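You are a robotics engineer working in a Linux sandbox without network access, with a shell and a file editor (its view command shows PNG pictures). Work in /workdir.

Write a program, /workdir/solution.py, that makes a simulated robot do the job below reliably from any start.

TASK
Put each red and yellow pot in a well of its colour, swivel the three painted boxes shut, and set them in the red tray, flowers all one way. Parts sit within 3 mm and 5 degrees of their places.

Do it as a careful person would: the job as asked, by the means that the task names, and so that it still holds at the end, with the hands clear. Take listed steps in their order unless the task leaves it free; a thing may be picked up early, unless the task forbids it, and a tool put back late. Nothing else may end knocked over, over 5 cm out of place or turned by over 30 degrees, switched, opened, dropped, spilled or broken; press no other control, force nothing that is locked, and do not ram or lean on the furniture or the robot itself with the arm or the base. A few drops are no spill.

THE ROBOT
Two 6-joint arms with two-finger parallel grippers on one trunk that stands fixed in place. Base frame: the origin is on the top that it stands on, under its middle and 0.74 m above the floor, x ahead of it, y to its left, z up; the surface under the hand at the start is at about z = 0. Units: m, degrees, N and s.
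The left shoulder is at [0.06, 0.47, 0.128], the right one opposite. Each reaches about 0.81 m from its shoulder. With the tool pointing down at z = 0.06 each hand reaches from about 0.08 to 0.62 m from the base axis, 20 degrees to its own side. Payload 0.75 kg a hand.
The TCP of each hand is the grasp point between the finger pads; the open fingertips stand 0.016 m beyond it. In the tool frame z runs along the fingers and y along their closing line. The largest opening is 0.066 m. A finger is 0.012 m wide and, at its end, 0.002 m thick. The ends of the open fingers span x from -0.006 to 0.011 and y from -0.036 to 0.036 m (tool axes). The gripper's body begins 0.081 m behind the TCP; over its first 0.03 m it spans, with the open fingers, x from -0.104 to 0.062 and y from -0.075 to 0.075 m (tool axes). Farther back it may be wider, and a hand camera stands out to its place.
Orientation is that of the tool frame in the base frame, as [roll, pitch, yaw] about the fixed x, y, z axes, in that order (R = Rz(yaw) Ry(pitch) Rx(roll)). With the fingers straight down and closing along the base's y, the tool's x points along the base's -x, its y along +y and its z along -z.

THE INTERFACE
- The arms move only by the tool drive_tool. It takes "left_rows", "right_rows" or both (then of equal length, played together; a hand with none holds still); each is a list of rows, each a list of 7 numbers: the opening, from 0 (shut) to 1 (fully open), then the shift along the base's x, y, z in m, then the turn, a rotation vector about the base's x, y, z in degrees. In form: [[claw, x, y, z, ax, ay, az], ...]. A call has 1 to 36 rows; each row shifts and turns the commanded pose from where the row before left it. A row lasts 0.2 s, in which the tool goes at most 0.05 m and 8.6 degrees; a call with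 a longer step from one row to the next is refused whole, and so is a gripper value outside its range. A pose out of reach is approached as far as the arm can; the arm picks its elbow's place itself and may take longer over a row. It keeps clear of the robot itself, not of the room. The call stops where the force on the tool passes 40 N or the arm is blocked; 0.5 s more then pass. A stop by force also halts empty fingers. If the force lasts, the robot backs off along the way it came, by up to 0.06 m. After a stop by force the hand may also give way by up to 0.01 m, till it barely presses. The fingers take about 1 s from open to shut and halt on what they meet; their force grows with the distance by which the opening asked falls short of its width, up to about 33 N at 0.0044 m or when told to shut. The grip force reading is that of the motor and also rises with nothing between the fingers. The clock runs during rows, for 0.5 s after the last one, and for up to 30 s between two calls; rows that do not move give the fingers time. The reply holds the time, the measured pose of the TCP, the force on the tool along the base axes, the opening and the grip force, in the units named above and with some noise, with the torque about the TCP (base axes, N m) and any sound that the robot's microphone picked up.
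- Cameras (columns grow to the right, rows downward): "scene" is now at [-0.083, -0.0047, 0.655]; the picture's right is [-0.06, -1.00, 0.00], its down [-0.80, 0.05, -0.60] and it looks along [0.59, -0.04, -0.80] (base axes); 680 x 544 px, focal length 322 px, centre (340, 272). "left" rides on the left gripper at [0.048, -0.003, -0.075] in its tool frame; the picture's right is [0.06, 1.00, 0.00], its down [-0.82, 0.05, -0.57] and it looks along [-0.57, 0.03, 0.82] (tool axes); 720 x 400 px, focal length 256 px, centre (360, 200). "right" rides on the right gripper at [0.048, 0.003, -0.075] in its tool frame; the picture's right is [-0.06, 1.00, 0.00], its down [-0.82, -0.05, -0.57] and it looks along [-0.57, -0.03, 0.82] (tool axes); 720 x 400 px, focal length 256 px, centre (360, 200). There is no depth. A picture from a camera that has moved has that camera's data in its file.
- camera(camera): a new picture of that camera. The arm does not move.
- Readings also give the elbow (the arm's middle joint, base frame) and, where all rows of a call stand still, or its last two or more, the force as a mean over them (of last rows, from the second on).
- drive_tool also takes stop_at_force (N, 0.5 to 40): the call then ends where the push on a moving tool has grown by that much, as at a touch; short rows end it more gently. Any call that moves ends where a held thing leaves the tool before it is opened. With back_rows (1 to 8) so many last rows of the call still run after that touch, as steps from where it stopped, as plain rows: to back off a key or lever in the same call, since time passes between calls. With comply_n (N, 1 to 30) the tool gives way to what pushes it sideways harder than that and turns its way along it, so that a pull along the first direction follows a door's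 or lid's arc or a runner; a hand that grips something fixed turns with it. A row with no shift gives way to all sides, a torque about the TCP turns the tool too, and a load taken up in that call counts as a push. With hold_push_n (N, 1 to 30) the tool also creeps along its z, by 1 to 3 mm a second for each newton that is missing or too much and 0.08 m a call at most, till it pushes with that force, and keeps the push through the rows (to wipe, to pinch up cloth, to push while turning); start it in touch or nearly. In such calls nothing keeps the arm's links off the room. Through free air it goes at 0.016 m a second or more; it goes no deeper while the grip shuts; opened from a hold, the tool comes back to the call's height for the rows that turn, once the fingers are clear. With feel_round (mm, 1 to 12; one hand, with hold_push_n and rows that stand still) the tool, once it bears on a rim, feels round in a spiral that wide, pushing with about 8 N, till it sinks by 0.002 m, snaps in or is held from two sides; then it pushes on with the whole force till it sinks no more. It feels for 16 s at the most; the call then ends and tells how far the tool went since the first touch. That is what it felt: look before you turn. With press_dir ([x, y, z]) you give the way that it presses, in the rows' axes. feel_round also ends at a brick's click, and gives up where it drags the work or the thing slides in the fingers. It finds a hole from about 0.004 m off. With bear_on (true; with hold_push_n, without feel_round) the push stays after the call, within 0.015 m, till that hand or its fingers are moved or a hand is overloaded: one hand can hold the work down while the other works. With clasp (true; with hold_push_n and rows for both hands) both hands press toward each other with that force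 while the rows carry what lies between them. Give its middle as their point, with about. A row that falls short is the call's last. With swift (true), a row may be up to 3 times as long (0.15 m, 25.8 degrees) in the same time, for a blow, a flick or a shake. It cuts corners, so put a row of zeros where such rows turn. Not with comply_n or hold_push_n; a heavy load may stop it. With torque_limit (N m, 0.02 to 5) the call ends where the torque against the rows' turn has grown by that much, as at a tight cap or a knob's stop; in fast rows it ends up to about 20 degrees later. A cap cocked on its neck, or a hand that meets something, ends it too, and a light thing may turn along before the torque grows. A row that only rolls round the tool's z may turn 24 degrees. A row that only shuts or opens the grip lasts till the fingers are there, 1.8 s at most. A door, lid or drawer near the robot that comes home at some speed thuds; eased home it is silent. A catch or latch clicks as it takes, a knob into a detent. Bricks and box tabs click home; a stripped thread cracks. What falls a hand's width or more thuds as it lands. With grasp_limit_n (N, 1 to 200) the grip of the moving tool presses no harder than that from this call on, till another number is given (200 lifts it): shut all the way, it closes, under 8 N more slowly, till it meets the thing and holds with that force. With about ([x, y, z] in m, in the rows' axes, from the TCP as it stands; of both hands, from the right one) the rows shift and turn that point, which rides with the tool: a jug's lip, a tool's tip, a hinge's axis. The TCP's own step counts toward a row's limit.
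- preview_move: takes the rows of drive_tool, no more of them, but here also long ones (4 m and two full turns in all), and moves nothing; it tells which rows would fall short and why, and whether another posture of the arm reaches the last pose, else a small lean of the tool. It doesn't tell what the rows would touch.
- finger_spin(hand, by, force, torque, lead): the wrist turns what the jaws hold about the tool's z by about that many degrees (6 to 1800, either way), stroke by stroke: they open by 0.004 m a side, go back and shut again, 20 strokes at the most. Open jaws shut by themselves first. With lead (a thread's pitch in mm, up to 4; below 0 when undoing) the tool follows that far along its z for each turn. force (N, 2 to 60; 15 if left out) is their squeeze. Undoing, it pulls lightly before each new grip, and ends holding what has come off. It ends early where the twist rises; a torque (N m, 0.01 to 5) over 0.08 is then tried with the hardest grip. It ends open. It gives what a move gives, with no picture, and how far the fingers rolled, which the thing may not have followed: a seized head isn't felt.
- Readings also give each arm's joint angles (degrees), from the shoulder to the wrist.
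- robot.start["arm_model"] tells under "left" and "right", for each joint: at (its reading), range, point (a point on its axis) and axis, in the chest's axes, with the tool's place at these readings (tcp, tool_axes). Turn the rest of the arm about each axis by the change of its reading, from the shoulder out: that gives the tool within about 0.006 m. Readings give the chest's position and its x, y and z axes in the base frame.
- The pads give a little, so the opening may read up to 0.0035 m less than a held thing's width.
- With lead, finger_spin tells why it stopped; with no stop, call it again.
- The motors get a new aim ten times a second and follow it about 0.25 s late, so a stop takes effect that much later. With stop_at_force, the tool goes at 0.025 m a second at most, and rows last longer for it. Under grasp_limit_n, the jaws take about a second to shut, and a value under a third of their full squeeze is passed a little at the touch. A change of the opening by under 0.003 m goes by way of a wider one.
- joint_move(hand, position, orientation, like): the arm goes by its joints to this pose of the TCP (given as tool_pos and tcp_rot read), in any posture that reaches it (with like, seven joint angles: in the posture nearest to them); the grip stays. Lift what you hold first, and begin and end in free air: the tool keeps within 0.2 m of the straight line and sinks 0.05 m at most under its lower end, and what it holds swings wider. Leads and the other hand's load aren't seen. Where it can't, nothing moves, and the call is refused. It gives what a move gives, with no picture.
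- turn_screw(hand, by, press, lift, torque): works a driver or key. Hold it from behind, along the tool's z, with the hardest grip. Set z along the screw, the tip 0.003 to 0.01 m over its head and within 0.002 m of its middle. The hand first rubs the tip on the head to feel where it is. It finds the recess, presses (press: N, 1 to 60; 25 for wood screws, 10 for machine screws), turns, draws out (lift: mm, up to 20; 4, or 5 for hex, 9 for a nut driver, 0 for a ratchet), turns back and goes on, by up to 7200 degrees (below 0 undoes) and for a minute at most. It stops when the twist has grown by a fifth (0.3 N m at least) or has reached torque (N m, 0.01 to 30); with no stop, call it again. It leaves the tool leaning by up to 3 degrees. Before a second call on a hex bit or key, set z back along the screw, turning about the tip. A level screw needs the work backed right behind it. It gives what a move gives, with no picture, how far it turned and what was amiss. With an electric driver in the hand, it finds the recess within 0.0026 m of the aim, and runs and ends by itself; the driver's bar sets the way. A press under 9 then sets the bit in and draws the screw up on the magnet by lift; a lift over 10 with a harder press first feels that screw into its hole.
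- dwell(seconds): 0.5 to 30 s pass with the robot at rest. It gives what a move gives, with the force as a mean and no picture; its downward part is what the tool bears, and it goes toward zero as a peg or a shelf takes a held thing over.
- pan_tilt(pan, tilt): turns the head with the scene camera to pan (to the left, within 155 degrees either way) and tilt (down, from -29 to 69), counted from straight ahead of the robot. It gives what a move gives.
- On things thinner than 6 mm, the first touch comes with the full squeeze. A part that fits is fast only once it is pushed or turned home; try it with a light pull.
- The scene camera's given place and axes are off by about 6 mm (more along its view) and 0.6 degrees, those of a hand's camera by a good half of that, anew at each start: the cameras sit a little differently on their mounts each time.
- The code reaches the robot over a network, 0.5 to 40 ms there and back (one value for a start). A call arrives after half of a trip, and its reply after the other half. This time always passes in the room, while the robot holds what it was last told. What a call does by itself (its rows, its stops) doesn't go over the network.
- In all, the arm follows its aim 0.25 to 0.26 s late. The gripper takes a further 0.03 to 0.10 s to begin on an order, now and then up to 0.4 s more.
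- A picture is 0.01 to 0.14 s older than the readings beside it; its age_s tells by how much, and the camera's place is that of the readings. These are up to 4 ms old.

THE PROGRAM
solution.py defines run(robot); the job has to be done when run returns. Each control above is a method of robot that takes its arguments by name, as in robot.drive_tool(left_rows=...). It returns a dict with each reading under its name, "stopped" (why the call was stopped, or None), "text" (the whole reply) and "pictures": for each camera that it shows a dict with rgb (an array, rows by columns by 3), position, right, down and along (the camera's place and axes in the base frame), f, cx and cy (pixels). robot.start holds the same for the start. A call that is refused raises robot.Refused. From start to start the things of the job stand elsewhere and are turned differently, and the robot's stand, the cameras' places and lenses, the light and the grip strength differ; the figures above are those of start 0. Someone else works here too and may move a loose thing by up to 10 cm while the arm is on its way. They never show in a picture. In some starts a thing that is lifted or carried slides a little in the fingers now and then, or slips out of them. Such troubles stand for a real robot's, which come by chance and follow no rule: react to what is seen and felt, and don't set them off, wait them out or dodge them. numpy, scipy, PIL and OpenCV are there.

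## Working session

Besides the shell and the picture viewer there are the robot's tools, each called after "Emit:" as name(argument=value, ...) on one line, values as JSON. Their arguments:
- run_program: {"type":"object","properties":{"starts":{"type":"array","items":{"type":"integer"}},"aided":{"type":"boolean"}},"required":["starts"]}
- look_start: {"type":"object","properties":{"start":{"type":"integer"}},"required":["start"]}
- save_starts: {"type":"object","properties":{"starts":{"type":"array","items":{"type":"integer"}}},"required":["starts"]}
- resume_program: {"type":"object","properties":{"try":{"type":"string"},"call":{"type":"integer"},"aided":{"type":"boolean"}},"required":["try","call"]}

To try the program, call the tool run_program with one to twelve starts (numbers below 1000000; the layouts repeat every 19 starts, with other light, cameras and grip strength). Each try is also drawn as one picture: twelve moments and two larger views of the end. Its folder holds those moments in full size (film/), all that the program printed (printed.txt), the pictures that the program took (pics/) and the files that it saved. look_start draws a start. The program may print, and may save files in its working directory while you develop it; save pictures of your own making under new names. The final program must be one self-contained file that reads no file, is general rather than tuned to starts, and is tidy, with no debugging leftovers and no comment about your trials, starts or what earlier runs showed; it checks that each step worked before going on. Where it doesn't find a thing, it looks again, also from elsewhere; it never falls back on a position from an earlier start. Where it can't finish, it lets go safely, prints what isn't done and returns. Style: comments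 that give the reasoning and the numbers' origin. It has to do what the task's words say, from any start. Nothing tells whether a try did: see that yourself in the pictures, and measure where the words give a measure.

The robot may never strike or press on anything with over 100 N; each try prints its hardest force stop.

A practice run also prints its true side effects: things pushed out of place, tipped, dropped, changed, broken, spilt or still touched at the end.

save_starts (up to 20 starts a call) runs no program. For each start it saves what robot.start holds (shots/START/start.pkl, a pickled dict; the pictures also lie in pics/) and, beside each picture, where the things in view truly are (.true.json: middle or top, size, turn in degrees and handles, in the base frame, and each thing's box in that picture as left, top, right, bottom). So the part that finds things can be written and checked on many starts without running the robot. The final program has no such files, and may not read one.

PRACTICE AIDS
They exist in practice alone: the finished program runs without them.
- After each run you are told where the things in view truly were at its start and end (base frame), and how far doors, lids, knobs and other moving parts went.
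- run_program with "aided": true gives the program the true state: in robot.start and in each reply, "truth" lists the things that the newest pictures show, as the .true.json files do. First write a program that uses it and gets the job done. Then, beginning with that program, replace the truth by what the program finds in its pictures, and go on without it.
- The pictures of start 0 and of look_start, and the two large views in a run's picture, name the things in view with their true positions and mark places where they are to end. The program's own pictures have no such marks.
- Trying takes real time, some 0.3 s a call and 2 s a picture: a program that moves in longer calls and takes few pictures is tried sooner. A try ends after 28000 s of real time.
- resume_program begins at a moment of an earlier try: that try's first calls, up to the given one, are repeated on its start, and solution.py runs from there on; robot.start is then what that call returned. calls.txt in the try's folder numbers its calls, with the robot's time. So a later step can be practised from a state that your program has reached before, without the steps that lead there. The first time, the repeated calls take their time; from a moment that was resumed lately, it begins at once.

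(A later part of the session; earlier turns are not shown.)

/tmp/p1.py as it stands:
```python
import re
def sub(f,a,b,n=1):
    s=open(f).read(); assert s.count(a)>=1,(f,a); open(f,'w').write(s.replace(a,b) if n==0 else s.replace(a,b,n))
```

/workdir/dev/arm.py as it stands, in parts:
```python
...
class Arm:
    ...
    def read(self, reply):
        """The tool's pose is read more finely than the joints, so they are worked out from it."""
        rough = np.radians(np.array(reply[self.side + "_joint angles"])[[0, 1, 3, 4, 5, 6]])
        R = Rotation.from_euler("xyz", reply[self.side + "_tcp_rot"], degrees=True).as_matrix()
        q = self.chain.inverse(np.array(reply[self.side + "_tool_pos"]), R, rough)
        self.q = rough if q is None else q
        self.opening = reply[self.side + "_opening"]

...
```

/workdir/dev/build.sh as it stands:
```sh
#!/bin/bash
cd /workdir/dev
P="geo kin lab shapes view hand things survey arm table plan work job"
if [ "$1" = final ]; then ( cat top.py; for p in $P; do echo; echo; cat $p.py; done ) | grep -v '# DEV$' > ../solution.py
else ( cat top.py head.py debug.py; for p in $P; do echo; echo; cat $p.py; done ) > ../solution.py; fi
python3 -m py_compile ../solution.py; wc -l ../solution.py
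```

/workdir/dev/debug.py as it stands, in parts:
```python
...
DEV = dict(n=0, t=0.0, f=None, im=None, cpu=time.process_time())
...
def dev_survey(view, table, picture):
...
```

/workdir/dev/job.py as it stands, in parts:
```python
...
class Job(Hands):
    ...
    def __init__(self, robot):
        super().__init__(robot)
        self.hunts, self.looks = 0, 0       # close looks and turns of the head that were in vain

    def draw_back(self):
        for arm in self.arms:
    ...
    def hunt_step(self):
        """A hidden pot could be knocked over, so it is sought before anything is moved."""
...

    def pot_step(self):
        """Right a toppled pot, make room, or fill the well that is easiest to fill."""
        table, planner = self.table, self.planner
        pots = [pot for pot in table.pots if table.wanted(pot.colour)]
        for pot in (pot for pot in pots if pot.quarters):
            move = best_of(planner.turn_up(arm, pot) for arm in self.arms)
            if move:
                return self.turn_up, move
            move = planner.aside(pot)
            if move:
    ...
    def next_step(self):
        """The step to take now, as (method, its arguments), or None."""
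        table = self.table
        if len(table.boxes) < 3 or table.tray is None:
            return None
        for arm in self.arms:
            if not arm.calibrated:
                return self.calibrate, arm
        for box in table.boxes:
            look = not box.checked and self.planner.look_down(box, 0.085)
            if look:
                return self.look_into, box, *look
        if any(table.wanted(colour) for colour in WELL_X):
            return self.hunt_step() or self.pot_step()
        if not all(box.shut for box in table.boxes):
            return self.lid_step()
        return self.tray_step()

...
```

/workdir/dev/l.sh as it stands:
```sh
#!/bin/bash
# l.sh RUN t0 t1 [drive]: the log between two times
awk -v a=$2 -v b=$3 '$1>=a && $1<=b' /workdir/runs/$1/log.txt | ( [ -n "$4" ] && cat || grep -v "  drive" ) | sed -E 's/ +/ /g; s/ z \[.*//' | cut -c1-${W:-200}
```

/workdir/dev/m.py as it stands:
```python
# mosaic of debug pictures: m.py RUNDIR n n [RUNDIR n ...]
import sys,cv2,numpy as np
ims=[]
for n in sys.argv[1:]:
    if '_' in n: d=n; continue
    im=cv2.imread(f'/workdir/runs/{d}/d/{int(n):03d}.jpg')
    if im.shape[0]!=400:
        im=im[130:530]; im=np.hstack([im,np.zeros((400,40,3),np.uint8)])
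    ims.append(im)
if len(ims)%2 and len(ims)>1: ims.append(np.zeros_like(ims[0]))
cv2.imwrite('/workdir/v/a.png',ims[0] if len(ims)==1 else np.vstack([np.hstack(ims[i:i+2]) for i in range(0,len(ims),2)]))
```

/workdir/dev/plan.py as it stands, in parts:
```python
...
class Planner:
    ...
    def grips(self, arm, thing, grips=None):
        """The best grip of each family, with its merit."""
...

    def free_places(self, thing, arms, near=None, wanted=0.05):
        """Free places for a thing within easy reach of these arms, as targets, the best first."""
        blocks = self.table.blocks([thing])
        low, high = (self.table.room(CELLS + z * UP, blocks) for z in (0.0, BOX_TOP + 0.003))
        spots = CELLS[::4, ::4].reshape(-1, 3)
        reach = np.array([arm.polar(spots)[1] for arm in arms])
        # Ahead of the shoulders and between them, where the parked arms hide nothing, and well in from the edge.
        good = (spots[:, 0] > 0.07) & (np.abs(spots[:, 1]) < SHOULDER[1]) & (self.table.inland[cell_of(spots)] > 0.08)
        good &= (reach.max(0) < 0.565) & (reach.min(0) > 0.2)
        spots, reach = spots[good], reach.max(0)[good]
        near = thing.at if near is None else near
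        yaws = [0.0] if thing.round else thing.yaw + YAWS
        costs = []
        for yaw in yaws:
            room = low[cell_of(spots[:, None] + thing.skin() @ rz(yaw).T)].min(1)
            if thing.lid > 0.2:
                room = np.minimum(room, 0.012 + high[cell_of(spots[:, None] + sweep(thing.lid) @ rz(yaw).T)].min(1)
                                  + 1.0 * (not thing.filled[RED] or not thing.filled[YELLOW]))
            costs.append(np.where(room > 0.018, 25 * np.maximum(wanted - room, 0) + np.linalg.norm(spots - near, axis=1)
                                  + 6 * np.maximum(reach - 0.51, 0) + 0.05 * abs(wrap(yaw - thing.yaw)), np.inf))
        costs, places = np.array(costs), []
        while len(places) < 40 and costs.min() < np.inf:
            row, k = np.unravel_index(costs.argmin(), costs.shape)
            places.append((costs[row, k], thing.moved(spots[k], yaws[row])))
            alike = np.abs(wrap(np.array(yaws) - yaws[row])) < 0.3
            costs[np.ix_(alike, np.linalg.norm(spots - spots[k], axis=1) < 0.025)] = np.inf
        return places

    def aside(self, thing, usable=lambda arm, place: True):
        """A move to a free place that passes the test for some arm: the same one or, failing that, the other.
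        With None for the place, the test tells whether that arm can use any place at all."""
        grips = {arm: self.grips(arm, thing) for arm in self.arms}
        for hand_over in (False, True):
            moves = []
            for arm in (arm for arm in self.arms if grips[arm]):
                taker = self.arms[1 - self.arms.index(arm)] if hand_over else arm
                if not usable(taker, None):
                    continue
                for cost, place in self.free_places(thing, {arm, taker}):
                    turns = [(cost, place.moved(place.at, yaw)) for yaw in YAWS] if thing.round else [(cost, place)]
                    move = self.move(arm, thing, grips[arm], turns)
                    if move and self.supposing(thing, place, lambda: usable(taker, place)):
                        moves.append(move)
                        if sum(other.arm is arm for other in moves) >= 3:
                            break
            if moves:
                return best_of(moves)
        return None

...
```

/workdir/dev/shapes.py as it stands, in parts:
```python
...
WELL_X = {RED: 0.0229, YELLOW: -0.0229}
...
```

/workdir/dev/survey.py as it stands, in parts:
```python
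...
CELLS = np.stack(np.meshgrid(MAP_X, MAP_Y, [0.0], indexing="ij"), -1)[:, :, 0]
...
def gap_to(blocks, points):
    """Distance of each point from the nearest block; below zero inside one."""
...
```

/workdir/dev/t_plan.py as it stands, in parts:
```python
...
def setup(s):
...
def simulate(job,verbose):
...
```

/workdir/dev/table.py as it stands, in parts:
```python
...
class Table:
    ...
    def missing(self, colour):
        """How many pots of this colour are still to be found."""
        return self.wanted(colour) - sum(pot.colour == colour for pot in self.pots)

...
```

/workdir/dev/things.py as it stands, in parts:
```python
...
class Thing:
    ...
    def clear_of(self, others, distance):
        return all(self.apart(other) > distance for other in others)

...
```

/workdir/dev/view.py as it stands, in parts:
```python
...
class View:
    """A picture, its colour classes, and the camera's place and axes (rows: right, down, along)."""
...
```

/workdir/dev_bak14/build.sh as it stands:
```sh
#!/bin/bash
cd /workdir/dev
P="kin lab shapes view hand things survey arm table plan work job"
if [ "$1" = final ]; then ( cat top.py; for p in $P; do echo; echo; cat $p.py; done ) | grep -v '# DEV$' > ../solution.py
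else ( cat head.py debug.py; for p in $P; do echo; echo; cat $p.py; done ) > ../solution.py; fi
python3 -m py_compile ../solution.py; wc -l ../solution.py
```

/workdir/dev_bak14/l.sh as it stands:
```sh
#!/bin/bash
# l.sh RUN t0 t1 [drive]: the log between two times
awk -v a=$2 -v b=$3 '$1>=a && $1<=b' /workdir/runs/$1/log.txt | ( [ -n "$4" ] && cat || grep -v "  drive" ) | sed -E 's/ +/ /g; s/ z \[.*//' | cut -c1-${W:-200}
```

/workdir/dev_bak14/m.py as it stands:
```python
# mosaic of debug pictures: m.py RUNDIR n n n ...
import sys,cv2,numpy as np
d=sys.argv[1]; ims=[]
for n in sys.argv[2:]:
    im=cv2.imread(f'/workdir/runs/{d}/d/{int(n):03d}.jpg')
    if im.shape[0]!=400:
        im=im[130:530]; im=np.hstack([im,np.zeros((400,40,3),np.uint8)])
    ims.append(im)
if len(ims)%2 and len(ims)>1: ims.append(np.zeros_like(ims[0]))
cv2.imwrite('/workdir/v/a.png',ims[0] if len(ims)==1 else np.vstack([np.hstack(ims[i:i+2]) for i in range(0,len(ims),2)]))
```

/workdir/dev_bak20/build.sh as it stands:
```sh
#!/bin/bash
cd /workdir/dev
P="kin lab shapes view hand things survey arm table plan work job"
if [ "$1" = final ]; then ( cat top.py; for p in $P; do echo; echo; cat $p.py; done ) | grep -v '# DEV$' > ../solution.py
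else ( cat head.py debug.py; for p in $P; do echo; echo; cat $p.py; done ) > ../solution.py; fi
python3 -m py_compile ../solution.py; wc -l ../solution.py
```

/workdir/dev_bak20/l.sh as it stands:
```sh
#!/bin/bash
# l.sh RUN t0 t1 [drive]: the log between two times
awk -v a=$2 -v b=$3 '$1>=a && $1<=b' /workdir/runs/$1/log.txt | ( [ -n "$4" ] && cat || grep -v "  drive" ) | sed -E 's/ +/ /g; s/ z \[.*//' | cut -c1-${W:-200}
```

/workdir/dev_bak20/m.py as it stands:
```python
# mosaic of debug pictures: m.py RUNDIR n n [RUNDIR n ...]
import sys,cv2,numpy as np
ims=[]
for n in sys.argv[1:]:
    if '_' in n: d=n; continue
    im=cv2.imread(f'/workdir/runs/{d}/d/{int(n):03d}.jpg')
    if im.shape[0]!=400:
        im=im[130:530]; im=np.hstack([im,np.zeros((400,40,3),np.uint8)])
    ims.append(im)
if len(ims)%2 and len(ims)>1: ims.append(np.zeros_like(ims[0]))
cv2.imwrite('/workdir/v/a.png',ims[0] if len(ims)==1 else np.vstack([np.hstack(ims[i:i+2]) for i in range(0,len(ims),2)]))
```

View /workdir/v/a.png

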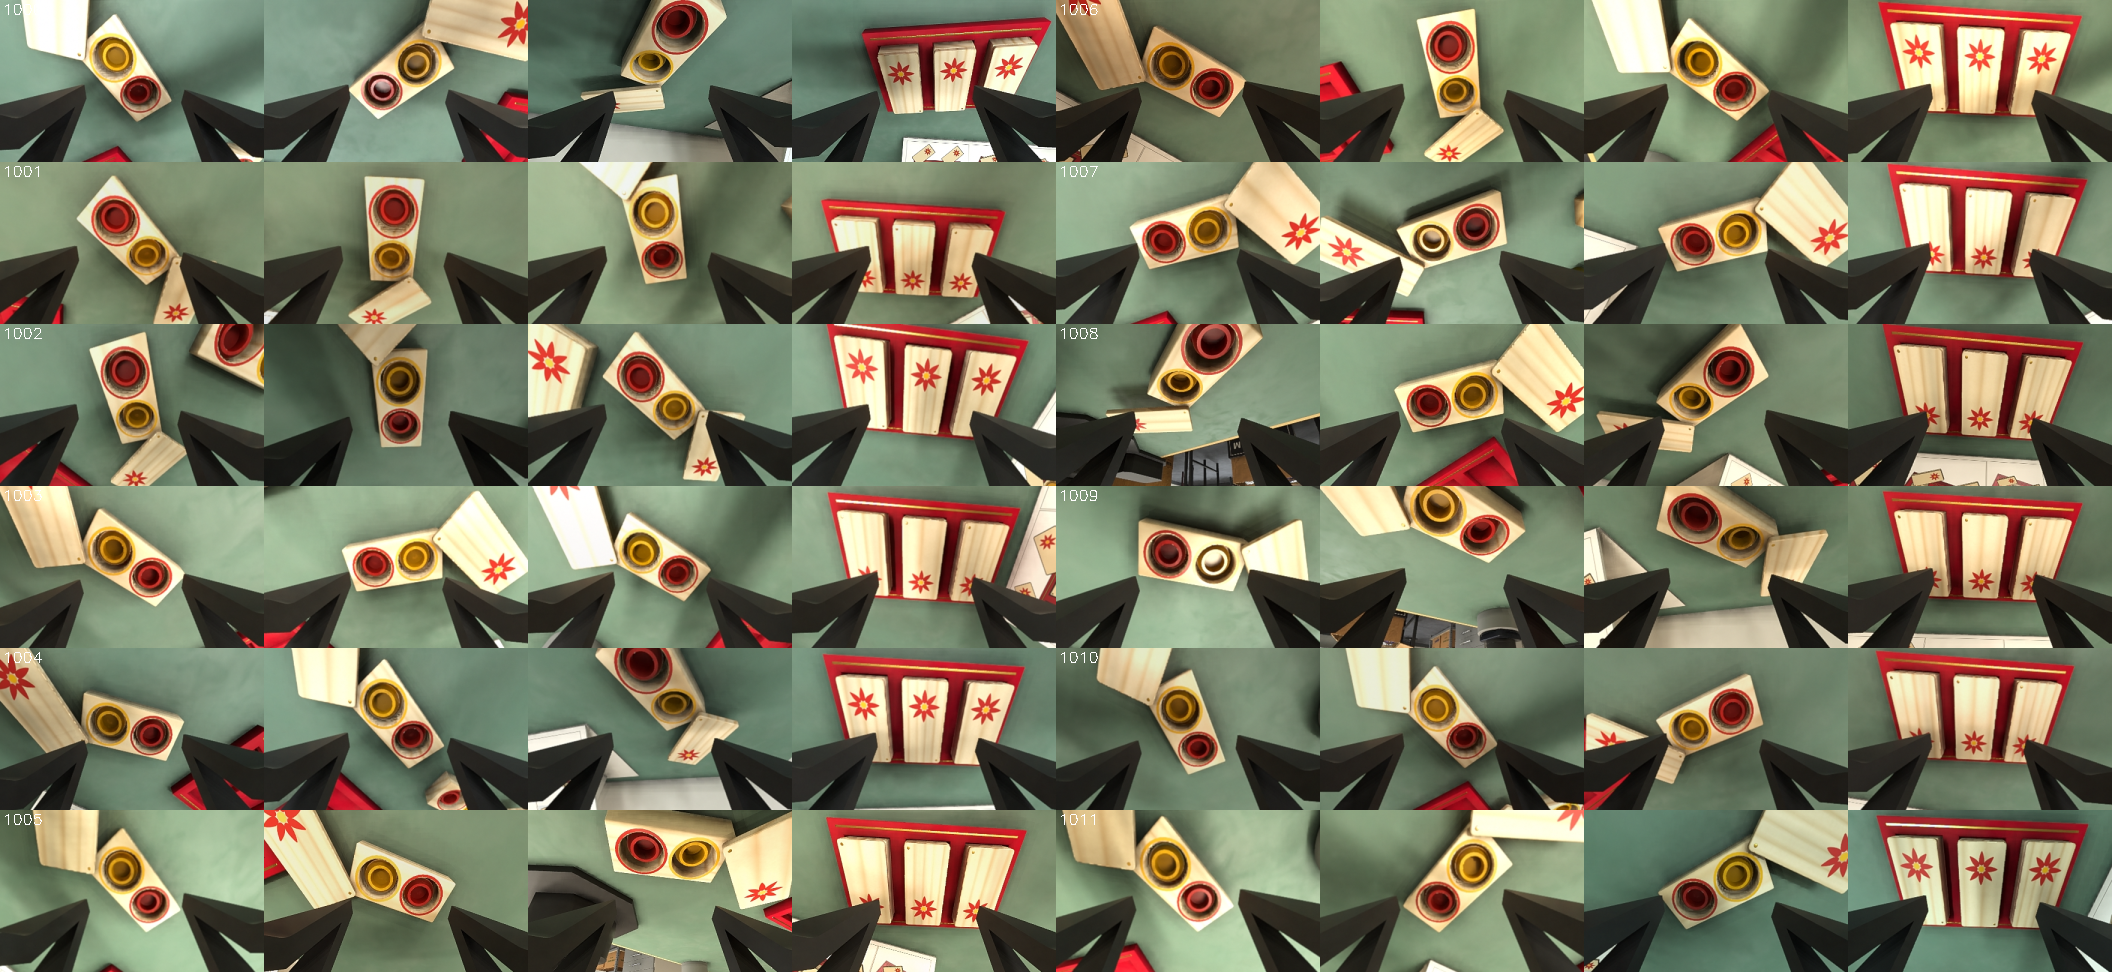

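```bash
cd /workdir/dev; W=260 ./l.sh 021_start1011 0 130 | grep -E "SURVEY|STEP|blob"; W=260 ./l.sh 021_start1011 290 380 | grep -E "SURVEY|STEP|blob"
```

```text
 8 SURVEY #1 cpu 3 b(212,-9,175,l132|0.97 0.75) b(431,338,-34,l130|0.91 0.67) b(425,-182,-9,l130|0.90 0.68) r(212,83|0.99 0.85) r(445,4|0.95 0.93) r(461,-288|0.90 0.99) y(76,-99|1.00 0.97) y(189,-284|1.00 1.00) t(375,117,-90|0.00 0.00)
 8 STEP calibrate left
 23 SURVEY #4 cpu 7 b(213,-9,175,l132|0.97 0.73) b(430,338,-34,l129|0.92 0.66) b(424,-182,-8,l129|0.90 0.68) r(212,83|1.00 0.85) r(445,3|0.93 0.95) r(461,-288|0.90 0.99) y(76,-99|1.00 0.96) y(189,-284|1.00 1.00) t(375,117,-90|0.00 0.00)
 23 STEP calibrate right
 38 SURVEY #7 cpu 11 b(213,-9,175,l132|0.96 0.73) b(424,-182,-8,l129|0.91 0.69) b(430,338,-34,l129|0.92 0.66) r(212,83|1.00 0.85) r(446,3|0.94 0.91) r(461,-288|0.90 0.99) y(76,-99|1.00 0.97) y(190,-284|1.00 1.00) t(375,117,-90|0.00 0.00)
 38 STEP hunt [ 0.3 -0. 0. ] right 
 49 SURVEY #9 cpu 14 b(213,-9,175,l131|0.97 0.73) b(430,338,-34,l129|0.92 0.67) b(424,-182,-8,l129|0.91 0.67) r(212,83|1.00 0.83) r(445,4|0.94 0.93) r(461,-288|0.89 0.99) y(76,-99|1.00 0.99) y(190,-284|1.00 0.99) t(375,117,-90|0.00 0.00)
 49 STEP hunt [0.3 0. 0. ] left 
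 61 SURVEY #11 cpu 18 b(213,-9,175,l132|0.96 0.73) b(424,-182,-8,l129|0.91 0.69) b(430,338,-34,l129|0.93 0.66) r(212,83|1.00 0.83) r(446,3|0.93 0.93) r(461,-288|0.91 0.99) y(76,-99|1.00 0.97) y(190,-284|1.00 0.99) t(375,117,-90|0.00 0.00)
 61 STEP hunt [ 0.3 -0. 0. ] right 
 67 blob [290.5 -28. 0. ] 0.49 0.00 None
 71 SURVEY #13 cpu 21 b(213,-9,175,l132|0.97 0.74) b(430,338,-34,l129|0.93 0.65) b(424,-182,-8,l129|0.90 0.68) r(212,83|1.00 0.85) r(445,3|0.93 0.93) r(461,-288|0.90 0.97) y(76,-99|1.00 0.97) y(190,-284|1.00 0.99) t(375,117,-90|0.00 0.00)
 71 STEP hunt [ 0.3 -0.2 0. ] right 
 81 SURVEY #15 cpu 25 b(213,-9,175,l132|0.96 0.73) b(430,338,-34,l129|0.93 0.66) b(424,-182,-8,l129|0.90 0.69) r(212,83|1.00 0.83) r(445,3|0.93 0.92) r(461,-288|0.90 0.99) y(76,-99|1.00 0.97) y(189,-284|1.00 1.00) t(375,117,-90|0.00 0.00)
 81 STEP hunt [0.4 0.4 0. ] left 
 92 SURVEY #17 cpu 28 b(213,-9,175,l132|0.96 0.73) b(430,338,-34,l129|0.93 0.65) b(424,-182,-8,l129|0.90 0.68) r(212,83|1.00 0.86) r(445,3|0.93 0.95) r(461,-288|0.90 0.99) y(76,-99|1.00 0.97) y(189,-284|1.00 1.00) t(375,117,-90|0.00 0.00)
 92 STEP hunt [0.4 0.4 0. ] left 
 101 SURVEY #19 cpu 31 b(213,-9,175,l131|0.97 0.74) b(424,-182,-8,l129|0.91 0.69) b(430,338,-34,l129|0.92 0.64) r(212,83|1.00 0.83) r(445,3|0.93 0.95) r(461,-288|0.88 1.00) y(76,-99|1.00 0.99) y(189,-284|1.00 1.00) t(375,117,-90|0.00 0.00)
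 101 STEP hunt [ 0.3 -0.1 0. ] left 
 115 SURVEY #21 cpu 34 b(213,-9,175,l131|0.97 0.73) b(430,338,-34,l129|0.92 0.65) b(424,-182,-8,l129|0.90 0.68) r(212,83|1.00 0.86) r(445,3|0.93 0.95) r(461,-288|0.91 0.99) y(76,-99|1.00 0.97) y(189,-284|1.00 1.00) t(375,117,-90|0.00 0.00)
 115 STEP hunt [ 0.3 -0.2 0. ] right 
 124 SURVEY #23 cpu 38 b(213,-9,175,l132|0.96 0.73) b(424,-182,-8,l129|0.91 0.69) b(430,338,-34,l129|0.92 0.65) r(212,83|1.00 0.85) r(445,4|0.94 0.95) r(461,-288|0.91 0.99) y(76,-99|1.00 0.99) y(189,-284|1.00 1.00) t(375,117,-90|0.00 0.00)
 124 STEP fill right red pot (461,-288)->(447,-185) merit 2.47 grip x0 z8 yaw 30 lean 0 open 48
 295 SURVEY #58 cpu 64 b(213,-9,176,l131RY|0.97 0.76) b(431,337,-34,l129R|0.94 0.71) b(425,-188,-8,l129RY|0.93 0.71) t(375,117,-90|0.00 0.00)
 295 SURVEY #59 cpu 66 b(215,-9,175,l132RY|0.97 0.79) b(429,-189,-9,l130RY|0.93 0.71) b(434,338,-34,l129R|0.93 0.69) t(378,117,-90|0.00 0.00)
 295 STEP look_into [215.4 -9.5] left 
 311 SURVEY #61 cpu 70 b(215,-10,175,l132RY|0.99 0.80) b(429,-189,-9,l130RY|0.94 0.72) b(434,338,-34,l129R|0.93 0.68) t(378,117,-90|0.00 0.00)
 311 STEP look_into [ 429. -189.2] right 
 322 SURVEY #63 cpu 73 b(215,-9,175,l132RY|0.99 0.80) b(429,-189,-9,l130RY|0.94 0.71) b(434,338,-34,l129R|0.93 0.69) t(378,117,-90|0.00 0.00)
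 322 STEP look_into [434.3 338.4] left 
 332 SURVEY #65 cpu 78 b(215,-10,175,l132RY|0.99 0.80) b(429,-189,-9,l130RY|0.94 0.70) b(434,339,-34,l129R|0.93 0.69) t(378,117,-90|0.00 0.00)
 332 STEP hunt [ 0.3 -0. 0. ] right 
 344 SURVEY #67 cpu 82 b(215,-9,175,l132RY|0.99 0.80) b(429,-189,-9,l130RY|0.94 0.71) b(434,339,-34,l129R|0.93 0.69) t(378,117,-90|0.00 0.00)
 344 STEP hunt [0.3 0. 0. ] left 
 354 blob [312.3 -1.5 0. ] 0.71 0.37 <<run_path>.Pot object at 0x7fdde9a801b0>
 360 SURVEY #69 cpu 87 b(215,-9,175,l132RY|0.99 0.80) b(429,-189,-9,l130RY|0.94 0.71) b(434,338,-34,l129R|0.94 0.68) y(312,-2|0.00 0.00) t(378,117,-90|0.00 0.00)
 360 STEP carry_aside left box (215,-9)->(180,-16) merit 1.86 grip x14 z18 yaw 180 lean 0 open 63
```

```bash
cd /workdir/dev; python3 m.py 021_start1011 7 8 10 12 66 68; W=200 ./l.sh 021_start1011 38 70 | grep -vE "SURVEY"; W=200 ./l.sh 021_start1011 333 356 | grep -vE "SURVEY"; cd ../runs; grep -c "STEP hunt" 01[345]*/log.txt 02*/log.txt | grep -v ":0"
```

```text
 38 STEP hunt [ 0.3 -0. 0. ] right 
 38 travel right [ 228. -119.9 55. ] yaw 60 room 0.016
 45 fit #8 box share 0.70 n 153 [215.8 -8.3 175.9 129.7 0.3 -0.1 0.3 0.2 0.6 0.4]
 45 offset [ 4.6 0.9 -0. ] 0.0
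 45 travel right [ 260.1 -470. 250. ] yaw -0 room 0.016
 49 STEP hunt [0.3 0. 0. ] left 
 49 travel left [240. 119.9 55. ] yaw -60 room 0.016
 56 fit #10 box share 0.73 n 117 [207.9 -4.9 173.5 130.5 1.5 -0.7 0.7 0.3 1. 0.8]
 56 offset [ 2.6 0.4 -1.1] 1.0
 56 travel left [260.1 470. 250. ] yaw -0 room 0.016
 61 STEP hunt [ 0.3 -0. 0. ] right 
 61 travel right [ 231. -187.2 55. ] yaw 60 room 0.016
 67 fit #12 box share 0.62 n 118 [213.4 -11.5 176.4 128.9 -0.2 -0.1 0.1 0.4 1. 0.6]
 67 offset [ 0.9 -2.7 0.6] 1.0
 67 fit #12 yellow pot share 0.00 n 0 [290.5 -28. 0. 0. 0. 0. 0. 8. 8. 0. ]
 67 blob [290.5 -28. 0. ] 0.49 0.00 None
 67 travel right [ 260.1 -470. 250. ] yaw -0 room 0.016
 340 fit #66 box share 0.69 n 156 [217.3 -10.1 175.7 129.8 0.1 -0.2 0.1 0.2 0.5 0.4]
 340 offset [ 2.1 -0.5 0.2] 0.0
 340 travel right [ 260.1 -470. 250. ] yaw -0 room 0.016
 344 STEP hunt [0.3 0. 0. ] left 
 344 travel left [346.4 58.4 55. ] yaw -135 room 0.016
 354 fit #68 box share 0.90 n 253 [211.9 -12.9 176.9 130.1 -0.1 -0.1 0.3 0.3 0.2 0.2]
 354 offset [-3.4 -3.4 -0.6] 2.0
 354 fit #68 yellow pot share 0.91 n 30 [310.8 -3.7 0.2 0. -0.2 0.1 -0. 0.5 0.7 0. ]
 354 blob [312.3 -1.5 0. ] 0.71 0.37 <<run_path>.Pot object at 0x7fdde9a801b0>
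 354 travel left [260.1 470. 250. ] yaw -0 room 0.016
013_start23/log.txt:2
013_start27/log.txt:1
013_start28/log.txt:5
020_start219/log.txt:17
020_start226/log.txt:23
020_start45/log.txt:1
021_start1011/log.txt:10
```

View /workdir/v/a.png

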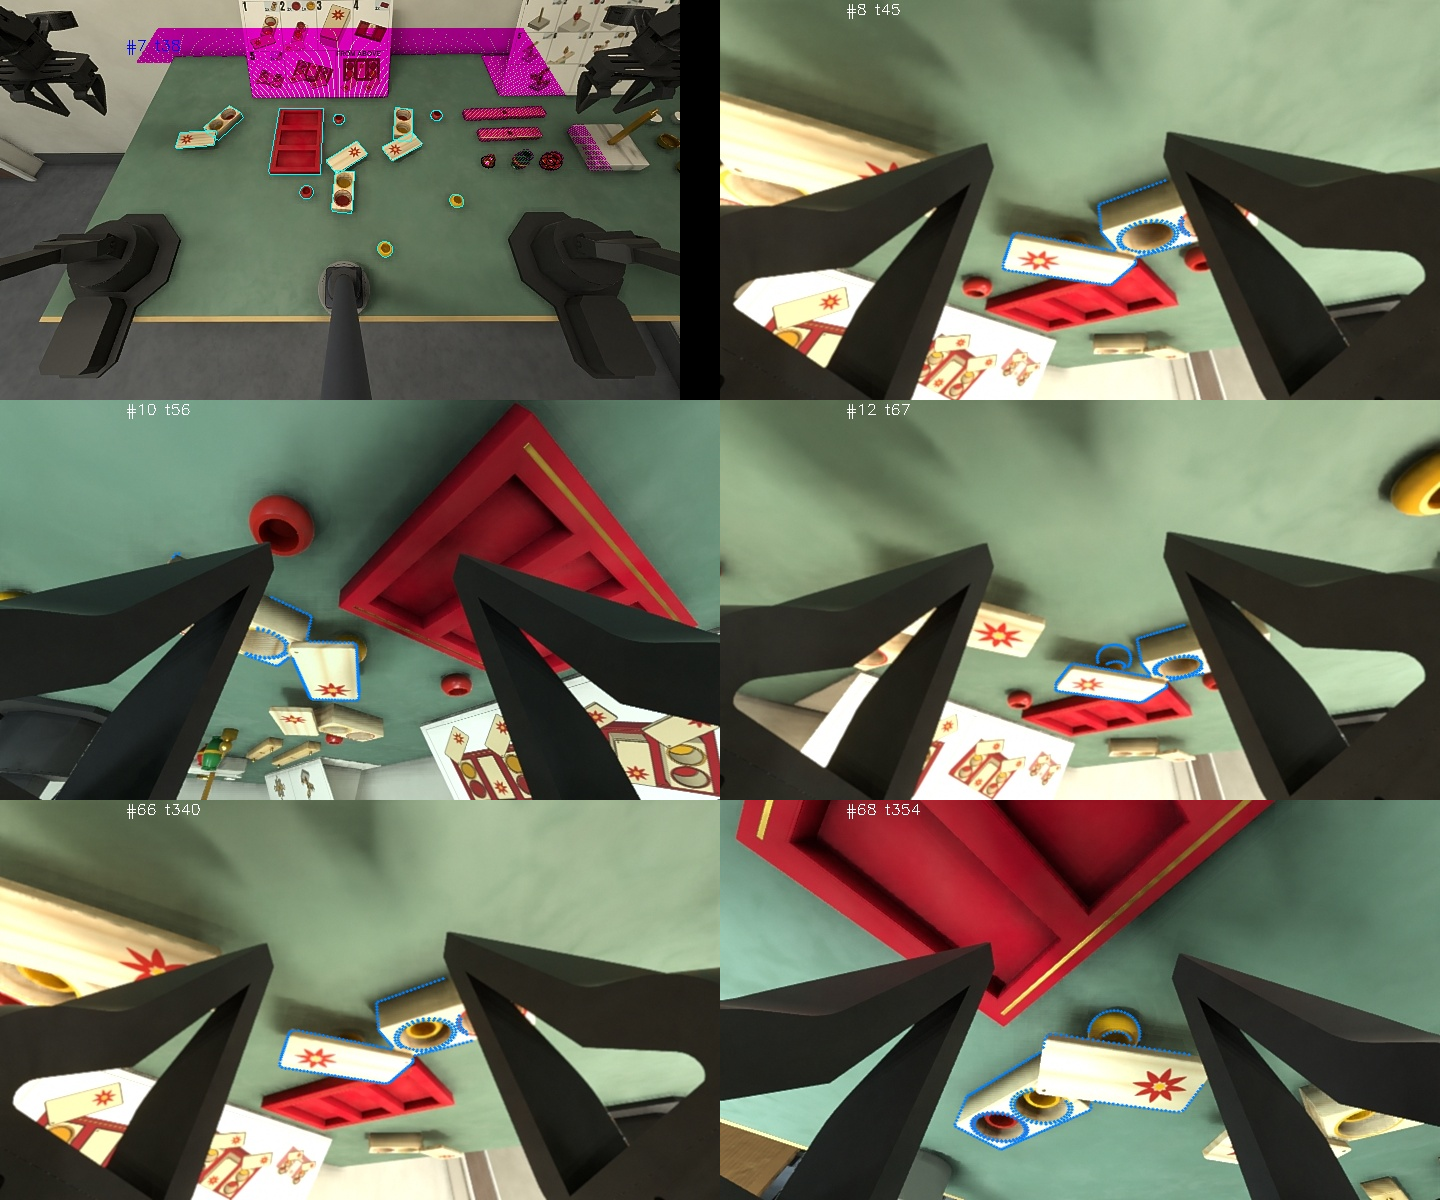

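```bash
cd /workdir/dev; python3 - <<'EOF'
exec(open('/tmp/p1.py').read())
sub('plan.py','''    def free_places(self, thing, arms, near=None, wanted=0.05):
        """Free places for a thing within easy reach of these arms, as targets, the best first."""
        blocks = self.table.blocks([thing])
''','''    def free_places(self, thing, arms, near=None, wanted=0.05, vacate=False):
        """Free places for a thing within easy reach of these arms, as targets, the best first.
        Unless it is to vacate its present place, that counts as free too."""
        blocks = self.table.blocks([] if vacate else [thing])
''')
sub('plan.py','def aside(self, thing, usable=lambda arm, place: True):','def aside(self, thing, usable=lambda arm, place: True, vacate=False):')
sub('plan.py','self.free_places(thing, {arm, taker}):','self.free_places(thing, {arm, taker}, vacate=vacate):')
sub('job.py','''        self.hunts, self.looks = 0, 0       # close looks and turns of the head that were in vain
''','''        self.hunts, self.looks = 0, 0       # close looks and turns of the head that were in vain
        self.uncovered = []                 # where boxes were put that have been lifted off their hiding places
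''')
sub('job.py','''    def pot_step(self):
''','''    def uncover_step(self):
        """An open lid can hide a whole pot from every side. So each box is carried off once, the one first
        round which the cameras have seen least."""
        table = self.table
        if all(table.missing(colour) <= 0 for colour in WELL_X):
            return None
        unseen = CELLS[table.unswept & ~table.searched]
        for box in sorted(table.boxes, key=lambda box: -(gap_to(box.blocks()[1:], unseen) < 0.02).sum()):
            move = box.clear_of(self.uncovered, 0.04) and self.planner.aside(box, vacate=True)
            if move:
                self.uncovered.append(move.target)
                return self.carry_aside, move
        return None

    def pot_step(self):
''')
sub('job.py','return self.hunt_step() or self.pot_step()','return self.hunt_step() or self.pot_step() or self.uncover_step()')
EOF
./l.sh 021_start1006 0 30 | cut -c1-330; ./l.sh 021_start1000 440 490 | grep -E "dipped|lowered|RIM|STEP"
```

```text
 0 travel left [260.1 470.1 250. ] yaw -0 room 0.016
 5 travel right [ 260.1 -469.9 250. ] yaw -0 room 0.016
 8 SURVEY #1 cpu 2 b(185,232,-46,l129|0.95 0.65) b(361,-149,104,l133|0.94 0.62) b(336,333,93,l130|0.92 0.59) r(280,-246|1.00 0.78) r(358,-369|0.94 0.78) r(409,59|0.93 0.77) y(99,-203|1.00 1.00) y(158,
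 8 STEP calibrate left
 8 travel left [335.9 332.7 75. ] yaw -72 room 0.016
 13 fit #2 box share 0.08 n 25 [320.6 268. 109.8 132.9 1.4 -2.1 -5.3 1.6 1.7 1.6]
 13 TROUBLE the box is not where it was 
 13 travel left [260.1 470.1 250. ] yaw -0 room 0.016
 17 SURVEY #3 cpu 5 b(185,232,-46,l129|0.97 0.66) b(287,255,135,l129|0.96 0.67) b(361,-150,104,l131|0.94 0.59) r(280,-246|1.00 0.81) r(409,59|0.94 0.77) r(357,-369|0.94 0.81) y(99,-203|1.00 0.99) y(15
 17 STEP calibrate left
 17 travel left [287.5 255.1 75. ] yaw -89 room 0.016
 24 fit #4 box share 0.97 n 296 [285.7 247.9 133.9 130. 1.5 -1.3 1.3 0.2 0.2 0.1]
 24 offset [ -6.5 -11.8 -0. ] -0.0
 24 travel left [287.5 255.1 75. ] yaw 2 room 0.016
 28 fit #5 box share 0.95 n 253 [287.6 254.5 136.1 130.2 -0.5 -0.2 -0.3 0.2 0.3 0.1]
 28 offset [ 0.8 -0.6 0.2] 1.0
 28 error [-1.1 -0.1 -0.1 1.8 0.1 -0. ] [ 0. -0. -0.2] [ 0.2 -0.1 0. ]
 28 travel left [260.1 470.1 250. ] yaw -0 room 0.016
 456 dipped [-0.8 1.3 11.9]
 456 ON RIM
 466 dipped [-0.3 1.3 11.5]
 466 ON RIM
 475 dipped [ 1.9 0.6 11.2]
 475 ON RIM
 484 dipped [-0.7 -0.9 7.3]
 486 lowered [0.1 0.8 0.4]
```

```bash
cd /workdir/dev; cd ../runs; grep -l "slipped" */log.txt | tr '\n' ' '; echo; for f in $(grep -l "slipped" 0[01]*/log.txt | head -5); do echo $f; grep -B6 "slipped" $f | cut -c1-200 | head -12; done; ls | cut -c1-3 | uniq -c | tr '\n' ' '; grep "hold " 01[345]*/log.txt 021*/log.txt | sed -E 's/hold (red|yellow) pot/hold pot/' | awk '{gsub(/[\[\]]/," "); if ($11>2.5 || $11<-2.5 || $13<-2.5 || $13>2.5 || $15>4 || $15<-4) print}'
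```

```text
008_start7/log.txt 020_start219/log.txt 020_start226/log.txt 020_start229/log.txt 020_start249/log.txt 020_start44/log.txt 020_start45/log.txt 
008_start7/log.txt
  190   fit #39 red pot share 0.96 n 67 [ 308.4 -153.8   -2.5    0.    -0.1    0.     0.1    0.2    0.1    5.3]
  191   drive 2 [-0.7  0.4  0.2] [-0.1 -0.   0.1 -0.1 -0.2 -0. ] sag [ 0.1 -0.2 -0.3 -0.1 -0.8  0.2]
  191   fit #40 red pot share 0.89 n 62 [ 307.9 -153.9   -1.8    0.    -0.6   -0.1    0.1    0.2    0.1    5.5]
  192 gripped red pot 0.032 [ 0.  -0.4 -0.4] [-0.   0.   4.6]
  192 travel right [ 437.5 -224.4   66.9] yaw -52 z 0.067 bow 0.00 room 0.016
  195 STOP right t: 194.8 | left_tool_pos: [0.2616, 0.4665, 0.2695] | left_tcp_rot: [-179.0, -0.2, 179.7] | left_wrist_force: [0.4, -0.3, -0.4] | left_moment: [-0.04, 0.0, -0.02] | left_opening: 0.066
  196 TROUBLE the red pot slipped out of the right hand
      1 002       1 003       1 004       3 005       1 006       1 007       2 008       2 009       4 010       2 011       2 012       6 013       6 014       6 015       4 019       6 020      12 021 013_start22/log.txt:  424   fit #79 hold box share 0.91 n 87   0.3 -0.1  1.4  0.2  4.3  0.1  0.1 
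013_start23/log.txt:  112   fit #20 hold pot share 0.70 n 39   0.5 -0.1  0.8  1.6  4.5 -0.   0.  
013_start23/log.txt:  114   fit #21 hold pot share 0.57 n 31   0.1  0.  -0.1 -1.  -4.2 -0.   0.  
013_start33/log.txt:  246   fit #52 hold pot share 0.52 n 28   1.8 -0.1 -1.6  0.2  4.1  0.   0.  
013_start36/log.txt:   91   fit #19 hold pot share 0.56 n 30   0.7 -0.1 -0.4  0.3  4.7 -0.   0.  
013_start36/log.txt:  357   fit #60 hold pot share 0.60 n 36  -0.8 -0.   2.7 -6.7  1.1  0.1  0.  
013_start36/log.txt:  359   fit #61 hold pot share 0.90 n 54   1.2  0.6 -2.9 -7.5 -1.4  0.2  0.  
013_start36/log.txt:  618   fit #106 hold box share 0.88 n 85   0.1 -0.1  0.1  0.1  4.4 -0.2  0.1 
014_start26/log.txt:  409   fit #72 hold box share 0.91 n 88  0.6 0.1 2.1 0.1 6.2 0.  0.  
014_start29/log.txt:  237   fit #46 hold pot share 0.58 n 36  -0.6  0.1  3.7  0.5  3.2 -0.   0.  
014_start29/log.txt:  473   fit #92 hold box share 0.86 n 83  -2.  -0.4  8.3  0.7  2.2  0.6 -0.1 
015_start25/log.txt:  236   fit #46 hold pot share 0.69 n 42  -1.4 -0.5  3.9  0.2  2.1 -0.   0.  
021_start1000/log.txt:  398   fit #61 hold box share 0.73 n 205    0.2  -0.1   0.5  -0.    4.3   0.3 131.5 
021_start1007/log.txt:  349   fit #67 hold box share 0.83 n 81   5.9  0.3 11.3  0.2  0.4 -1.3  0.7 
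```

```bash
cd /workdir/dev; ./build.sh; python3 t_plan.py 3 | cut -c1-150; A=$(ls ../shots | sort -n | awk '$1>=200 && $1%2==0' | tr '\n' ' '); B=$(ls ../shots | sort -n | awk '$1>=200 && $1%2==1' | tr '\n' ' '); python3 t_plan.py $A > /tmp/pa.txt & python3 t_plan.py $B > /tmp/pb.txt; wait; cat /tmp/pa.txt /tmp/pb.txt | awk '{print $1%19, $0}' | sort -n | awk '{printf "%s(%s) %s %s %.2f\n",$2,$1,$3,$4,$5}' | paste - - - 
```

```text
2311 ../solution.py
fill right red pot (381,-271)->(137,-129) merit 2.48 grip x0 z8 yaw 30 lean 0 open 48
fill right yellow pot (142,50)->(111,-167) merit 1.93 grip x0 z8 yaw 75 lean 0 open 48
fill left yellow pot (469,38)->(338,284) merit 1.64 grip x0 z8 yaw 315 lean 24 open 48
fill left red pot (217,-153)->(338,330) merit 1.49 grip x0 z8 yaw 285 lean 24 open 48
fill left red pot (472,-57)->(164,186) merit 1.42 grip x0 z8 yaw 315 lean 34 open 48
3 6 fff!f!f!STUCK 1.4183848346178558 3s
209(0) 6 fff!ff!f!ssBsTT!BT! -0.11	228(0) 6 fff!ff!f!sssTT!BT 0.87	247(0) 6 fff!ff!f!sssTT!B!T 0.87
210(1) 6 fffff!f!ssBsTTBT 1.05	229(1) 6 fffff!f!ssBsTTBT 1.03	248(1) 6 fffff!f!ssBsTTBT 1.03
211(2) 6 fffff!f!sssTTT 1.02	230(2) 6 ffff!f!f!sssTTT 1.02	249(2) 6 fffff!f!ssB!sTTT 1.02
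212(3) 6 ff!ff!f!f!sssTTT 0.88	231(3) 6 ff!ff!f!f!sssTTT! 0.88	250(3) 6 ff!ff!f!f!sssTTT 0.89
213(4) 6 Bfffff!f!sssTTBT 1.02	232(4) 6 Bffffff!sssTTBT 1.02	251(4) 6 Bffffff!sssTTBT 1.02
214(5) 6 ffff!f!pfssBsTT!BT 0.88	233(5) 6 ffff!f!pfssBsTTBT 1.02	252(5) 6 ffff!f!pfssBsTT!T! 0.59
215(6) 6 fff!f!p!fp!fssBsTTT 0.20	234(6) 6 fff!f!f!p!fssBsTTT 0.40	253(6) 6 fff!f!f!p!fssBsTTT 0.49
216(7) 6 ffff!f!f!sssTTT 0.96	235(7) 6 ffff!f!f!sssTTT 0.96	254(7) 6 ffff!f!f!sssTTT 0.96
217(8) 6 Bfffff!f!sssTTBT! 0.22	236(8) 6 Bfffff!f!ssBsTTBT 1.01	255(8) 6 Bfffff!f!sssTTBT 1.01
218(9) 6 B!ffff!f!f!sssTTT! 0.82	237(9) 6 B!ffff!f!f!sssTTT! 0.84	256(9) 6 B!ffff!f!f!sssTTT! 0.84
200(10) 6 ffff!f!f!sBssTTT 0.99	219(10) 6 ffff!f!f!sBssTTT 0.99	238(10) 6 ffff!f!f!sBssTTT 0.99
257(10) 6 ffff!f!f!sBssTTT 0.99	201(11) 6 fffff!pfssBsTTT! 0.77	220(11) 6 fffff!pfssBsTTT! 0.77
239(11) 6 fffff!pfssBsTTT! 0.77	258(11) 6 fffff!pfsBsBsTTT! 0.84	202(12) 6 f!ff!f!f!f!ssB!sTTT 0.62
221(12) 6 f!ff!f!f!f!sBsB!sTTT 0.45	240(12) 6 ff!f!pfSTUCK 1.33	259(12) 6 ff!f!f!f!STUCK 0.78
203(13) 6 ffff!f!p!fssBsT!TT 0.99	222(13) 6 ffff!f!p!fssBsT!TT 1.00	241(13) 6 ffff!f!p!fssBsT!TT 1.00
204(14) 6 fffffpfsssTTT! 0.62	223(14) 6 fffffpfsssTTT! 0.62	242(14) 6 fffffpfsssTTT! 0.62
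205(15) 6 fffff!fssBsTTT! 0.47	224(15) 6 fffff!fssBsTTT! 0.47	243(15) 6 fffff!fssBsTTT! 0.47
206(16) 6 ff!ffff!sBsBsTTT 0.90	225(16) 6 ff!ffff!sBsBsTTT 0.90	244(16) 6 ffffff!sBsBsTTT 0.91
207(17) 6 ffff!f!f!ssB!sTTT 0.77	226(17) 6 ffff!f!f!ssB!sTTT 0.77	245(17) 6 ffff!f!f!ssB!sTTT 0.77
208(18) 6 fff!f!f!pfssBsTTT 1.03	227(18) 6 ffff!f!pfssBsTTT 1.03	246(18) 6 ffff!f!pfssBsTTT 1.03
```

```bash
cd /workdir/dev; cat > t_stuck.py <<'EOF'
import sys; A=sys.argv[1:]; sys.argv=['x']; __name__='t'
exec(open('/workdir/dev/t_plan.py').read())
ims=[]
for s in map(int,A):
    job=setup(s); tb=job.table; print(s,simulate(job,False)); 
    print(' pots',[(p.name,np.round(p.at[:2]*1000),[round(max([m for m,_ in job.planner.grips(a,p)],default=-9),2) for a in job.arms]) for p in tb.pots])
    print(' boxes',[(np.round(b.at[:2]*1000),b.filled,[round(max([m for m,_ in job.planner.grips(a,b)],default=-9),2) for a in job.arms]) for b in tb.boxes])
    pic=job.robot.start['pictures']['scene']; os.makedirs('d',exist_ok=True); DEV['n']=0; dev_survey(View(pic),tb,pic); ims.append(cv2.imread('d/001.jpg')[60:460])
cv2.imwrite('/workdir/v/a.png',np.hstack(ims))
EOF
python3 t_stuck.py 3 240 259
```

```text
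3 ('fff!f!f!STUCK', np.float64(1.4183848346178558))
 pots [('yellow pot', array([491., 111.]), [-9, -9])]
 boxes [(array([142., 178.]), {3: True, 4: False}, [np.float64(0.94), -9]), (array([338., 307.]), {3: True, 4: True}, [np.float64(0.96), -9]), (array([ 124., -148.]), {3: True, 4: True}, [np.float64(0.59), np.float64(0.98)])]
240 ('ff!f!pfSTUCK', np.float64(1.328169047896621))
 pots [('yellow pot', array([451., -43.]), [-9, -9]), ('red pot', array([ 189., -125.]), [np.float64(0.71), np.float64(1.0)])]
 boxes [(array([153., 190.]), {3: True, 4: True}, [np.float64(0.94), -9]), (array([378., 265.]), {3: True, 4: True}, [np.float64(0.99), -9]), (array([ 618., -229.]), {3: False, 4: False}, [-9, -9])]
259 ('ff!f!f!f!STUCK', np.float64(0.7821463499303765))
 pots [('red pot', array([ 189., -125.]), [np.float64(0.71), np.float64(1.0)])]
 boxes [(array([153., 190.]), {3: True, 4: True}, [np.float64(0.94), -9]), (array([378., 265.]), {3: True, 4: True}, [np.float64(0.99), -9]), (array([ 618., -230.]), {3: False, 4: True}, [-9, -9])]
```

View /workdir/v/a.png

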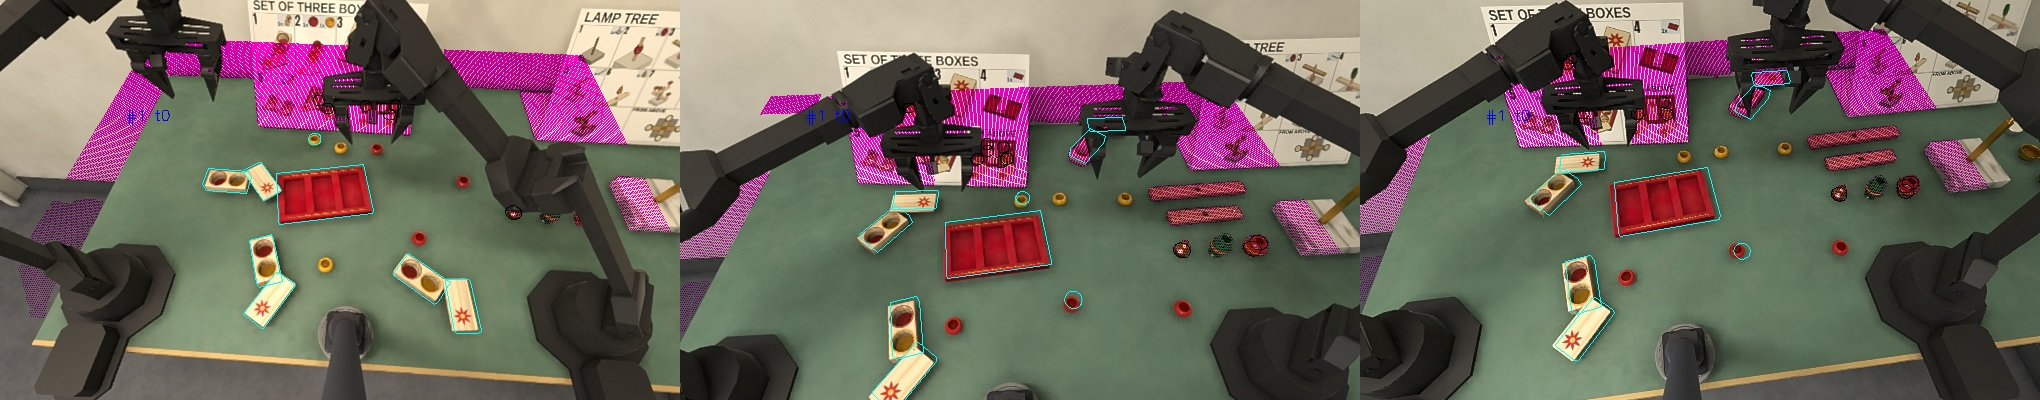

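```bash
cd /workdir/dev; grep -E "STEP (fill|carry|seat)" ../runs/021_start1000/log.txt | cut -c1-120; grep -E "STEP (fill|carry|seat)" ../runs/021_start1010/log.txt | cut -c1-120; grep -hE "STEP (fill|carry|seat)" ../runs/01[345]*/log.txt ../runs/021*/log.txt | awk '{for(i=1;i<=NF;i++) if($i=="merit") printf "%.1f\n",$(i+1)}' | sort -n | uniq -c | tr '\n' ';'
```

```text
   63 STEP fill left red pot (152,100)->(353,282) merit 1.99 grip x0 z8 yaw 285 lean 0 open 48
  110 STEP fill right yellow pot (454,-134)->(638,-245) merit 1.99 grip x0 z8 yaw 30 lean 34 open 48
  155 STEP fill right red pot (166,-342)->(597,-217) merit 1.94 grip x0 z8 yaw 300 lean 34 open 48
  200 STEP fill left red pot (185,-127)->(168,195) merit 1.65 grip x0 z8 yaw 285 lean 24 open 48
  242 STEP fill right yellow pot (447,-294)->(123,186) merit 1.27 grip x0 z8 yaw 0 lean 34 open 48
  286 STEP fill left yellow pot (450,-42)->(388,252) merit 0.75 grip x0 z8 yaw 330 lean 34 open 48
  382 STEP carry_aside right box (612,-231)->(516,-256) merit 1.21 grip x14 z18 yaw 180 lean 32 open 63
  433 STEP seat left box (367,280)->(324,23) merit 1.93 grip x14 z18 yaw 180 lean 0 open 63
  506 STEP seat left box (157,182)->(317,91) merit 1.05 grip x14 z18 yaw 180 lean 0 open 63
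  559 STEP seat right box (513,-242)->(331,-45) merit 1.02 grip x14 z18 yaw 180 lean 0 open 63
   39 STEP fill right red pot (386,-274)->(142,-130) merit 2.48 grip x0 z8 yaw 30 lean 0 open 48
   71 STEP fill left yellow pot (504,111)->(349,286) merit 2.27 grip x0 z8 yaw 315 lean 12 open 48
  105 STEP fill right yellow pot (147,51)->(116,-167) merit 1.93 grip x0 z8 yaw 75 lean 0 open 48
  136 STEP fill left yellow pot (481,38)->(126,172) merit 1.63 grip x0 z8 yaw 315 lean 24 open 48
  176 STEP fill left red pot (222,-155)->(350,331) merit 1.49 grip x0 z8 yaw 255 lean 34 open 48
  222 STEP fill left red pot (480,-59)->(169,191) merit 1.42 grip x0 z8 yaw 315 lean 34 open 48
  336 STEP seat left box (163,171)->(330,72) merit 1.90 grip x-14 z18 yaw 0 lean 0 open 63
  376 STEP seat left box (361,313)->(317,139) merit 1.03 grip x-14 z18 yaw 0 lean 0 open 63
  421 STEP seat right box (151,-152)->(343,4) merit 0.96 grip x-14 z18 yaw 0 lean 0 open 63
      2 -1.2;      1 -1.0;      1 -0.6;      1 -0.5;      1 -0.2;      1 -0.1;      1 -0.0;      1 0.1;      1 0.2;      4 0.3;      4 0.5;      3 0.6;      4 0.7;      8 0.8;     10 0.9;     34 1.0;     29 1.1;      3 1.2;      7 1.3;     13 1.4;     13 1.5;     21 1.6;     10 1.7;     23 1.8;     80 1.9;     29 2.0;      1 2.1;      3 2.2;      3 2.3;     24 2.4;     19 2.5;
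```

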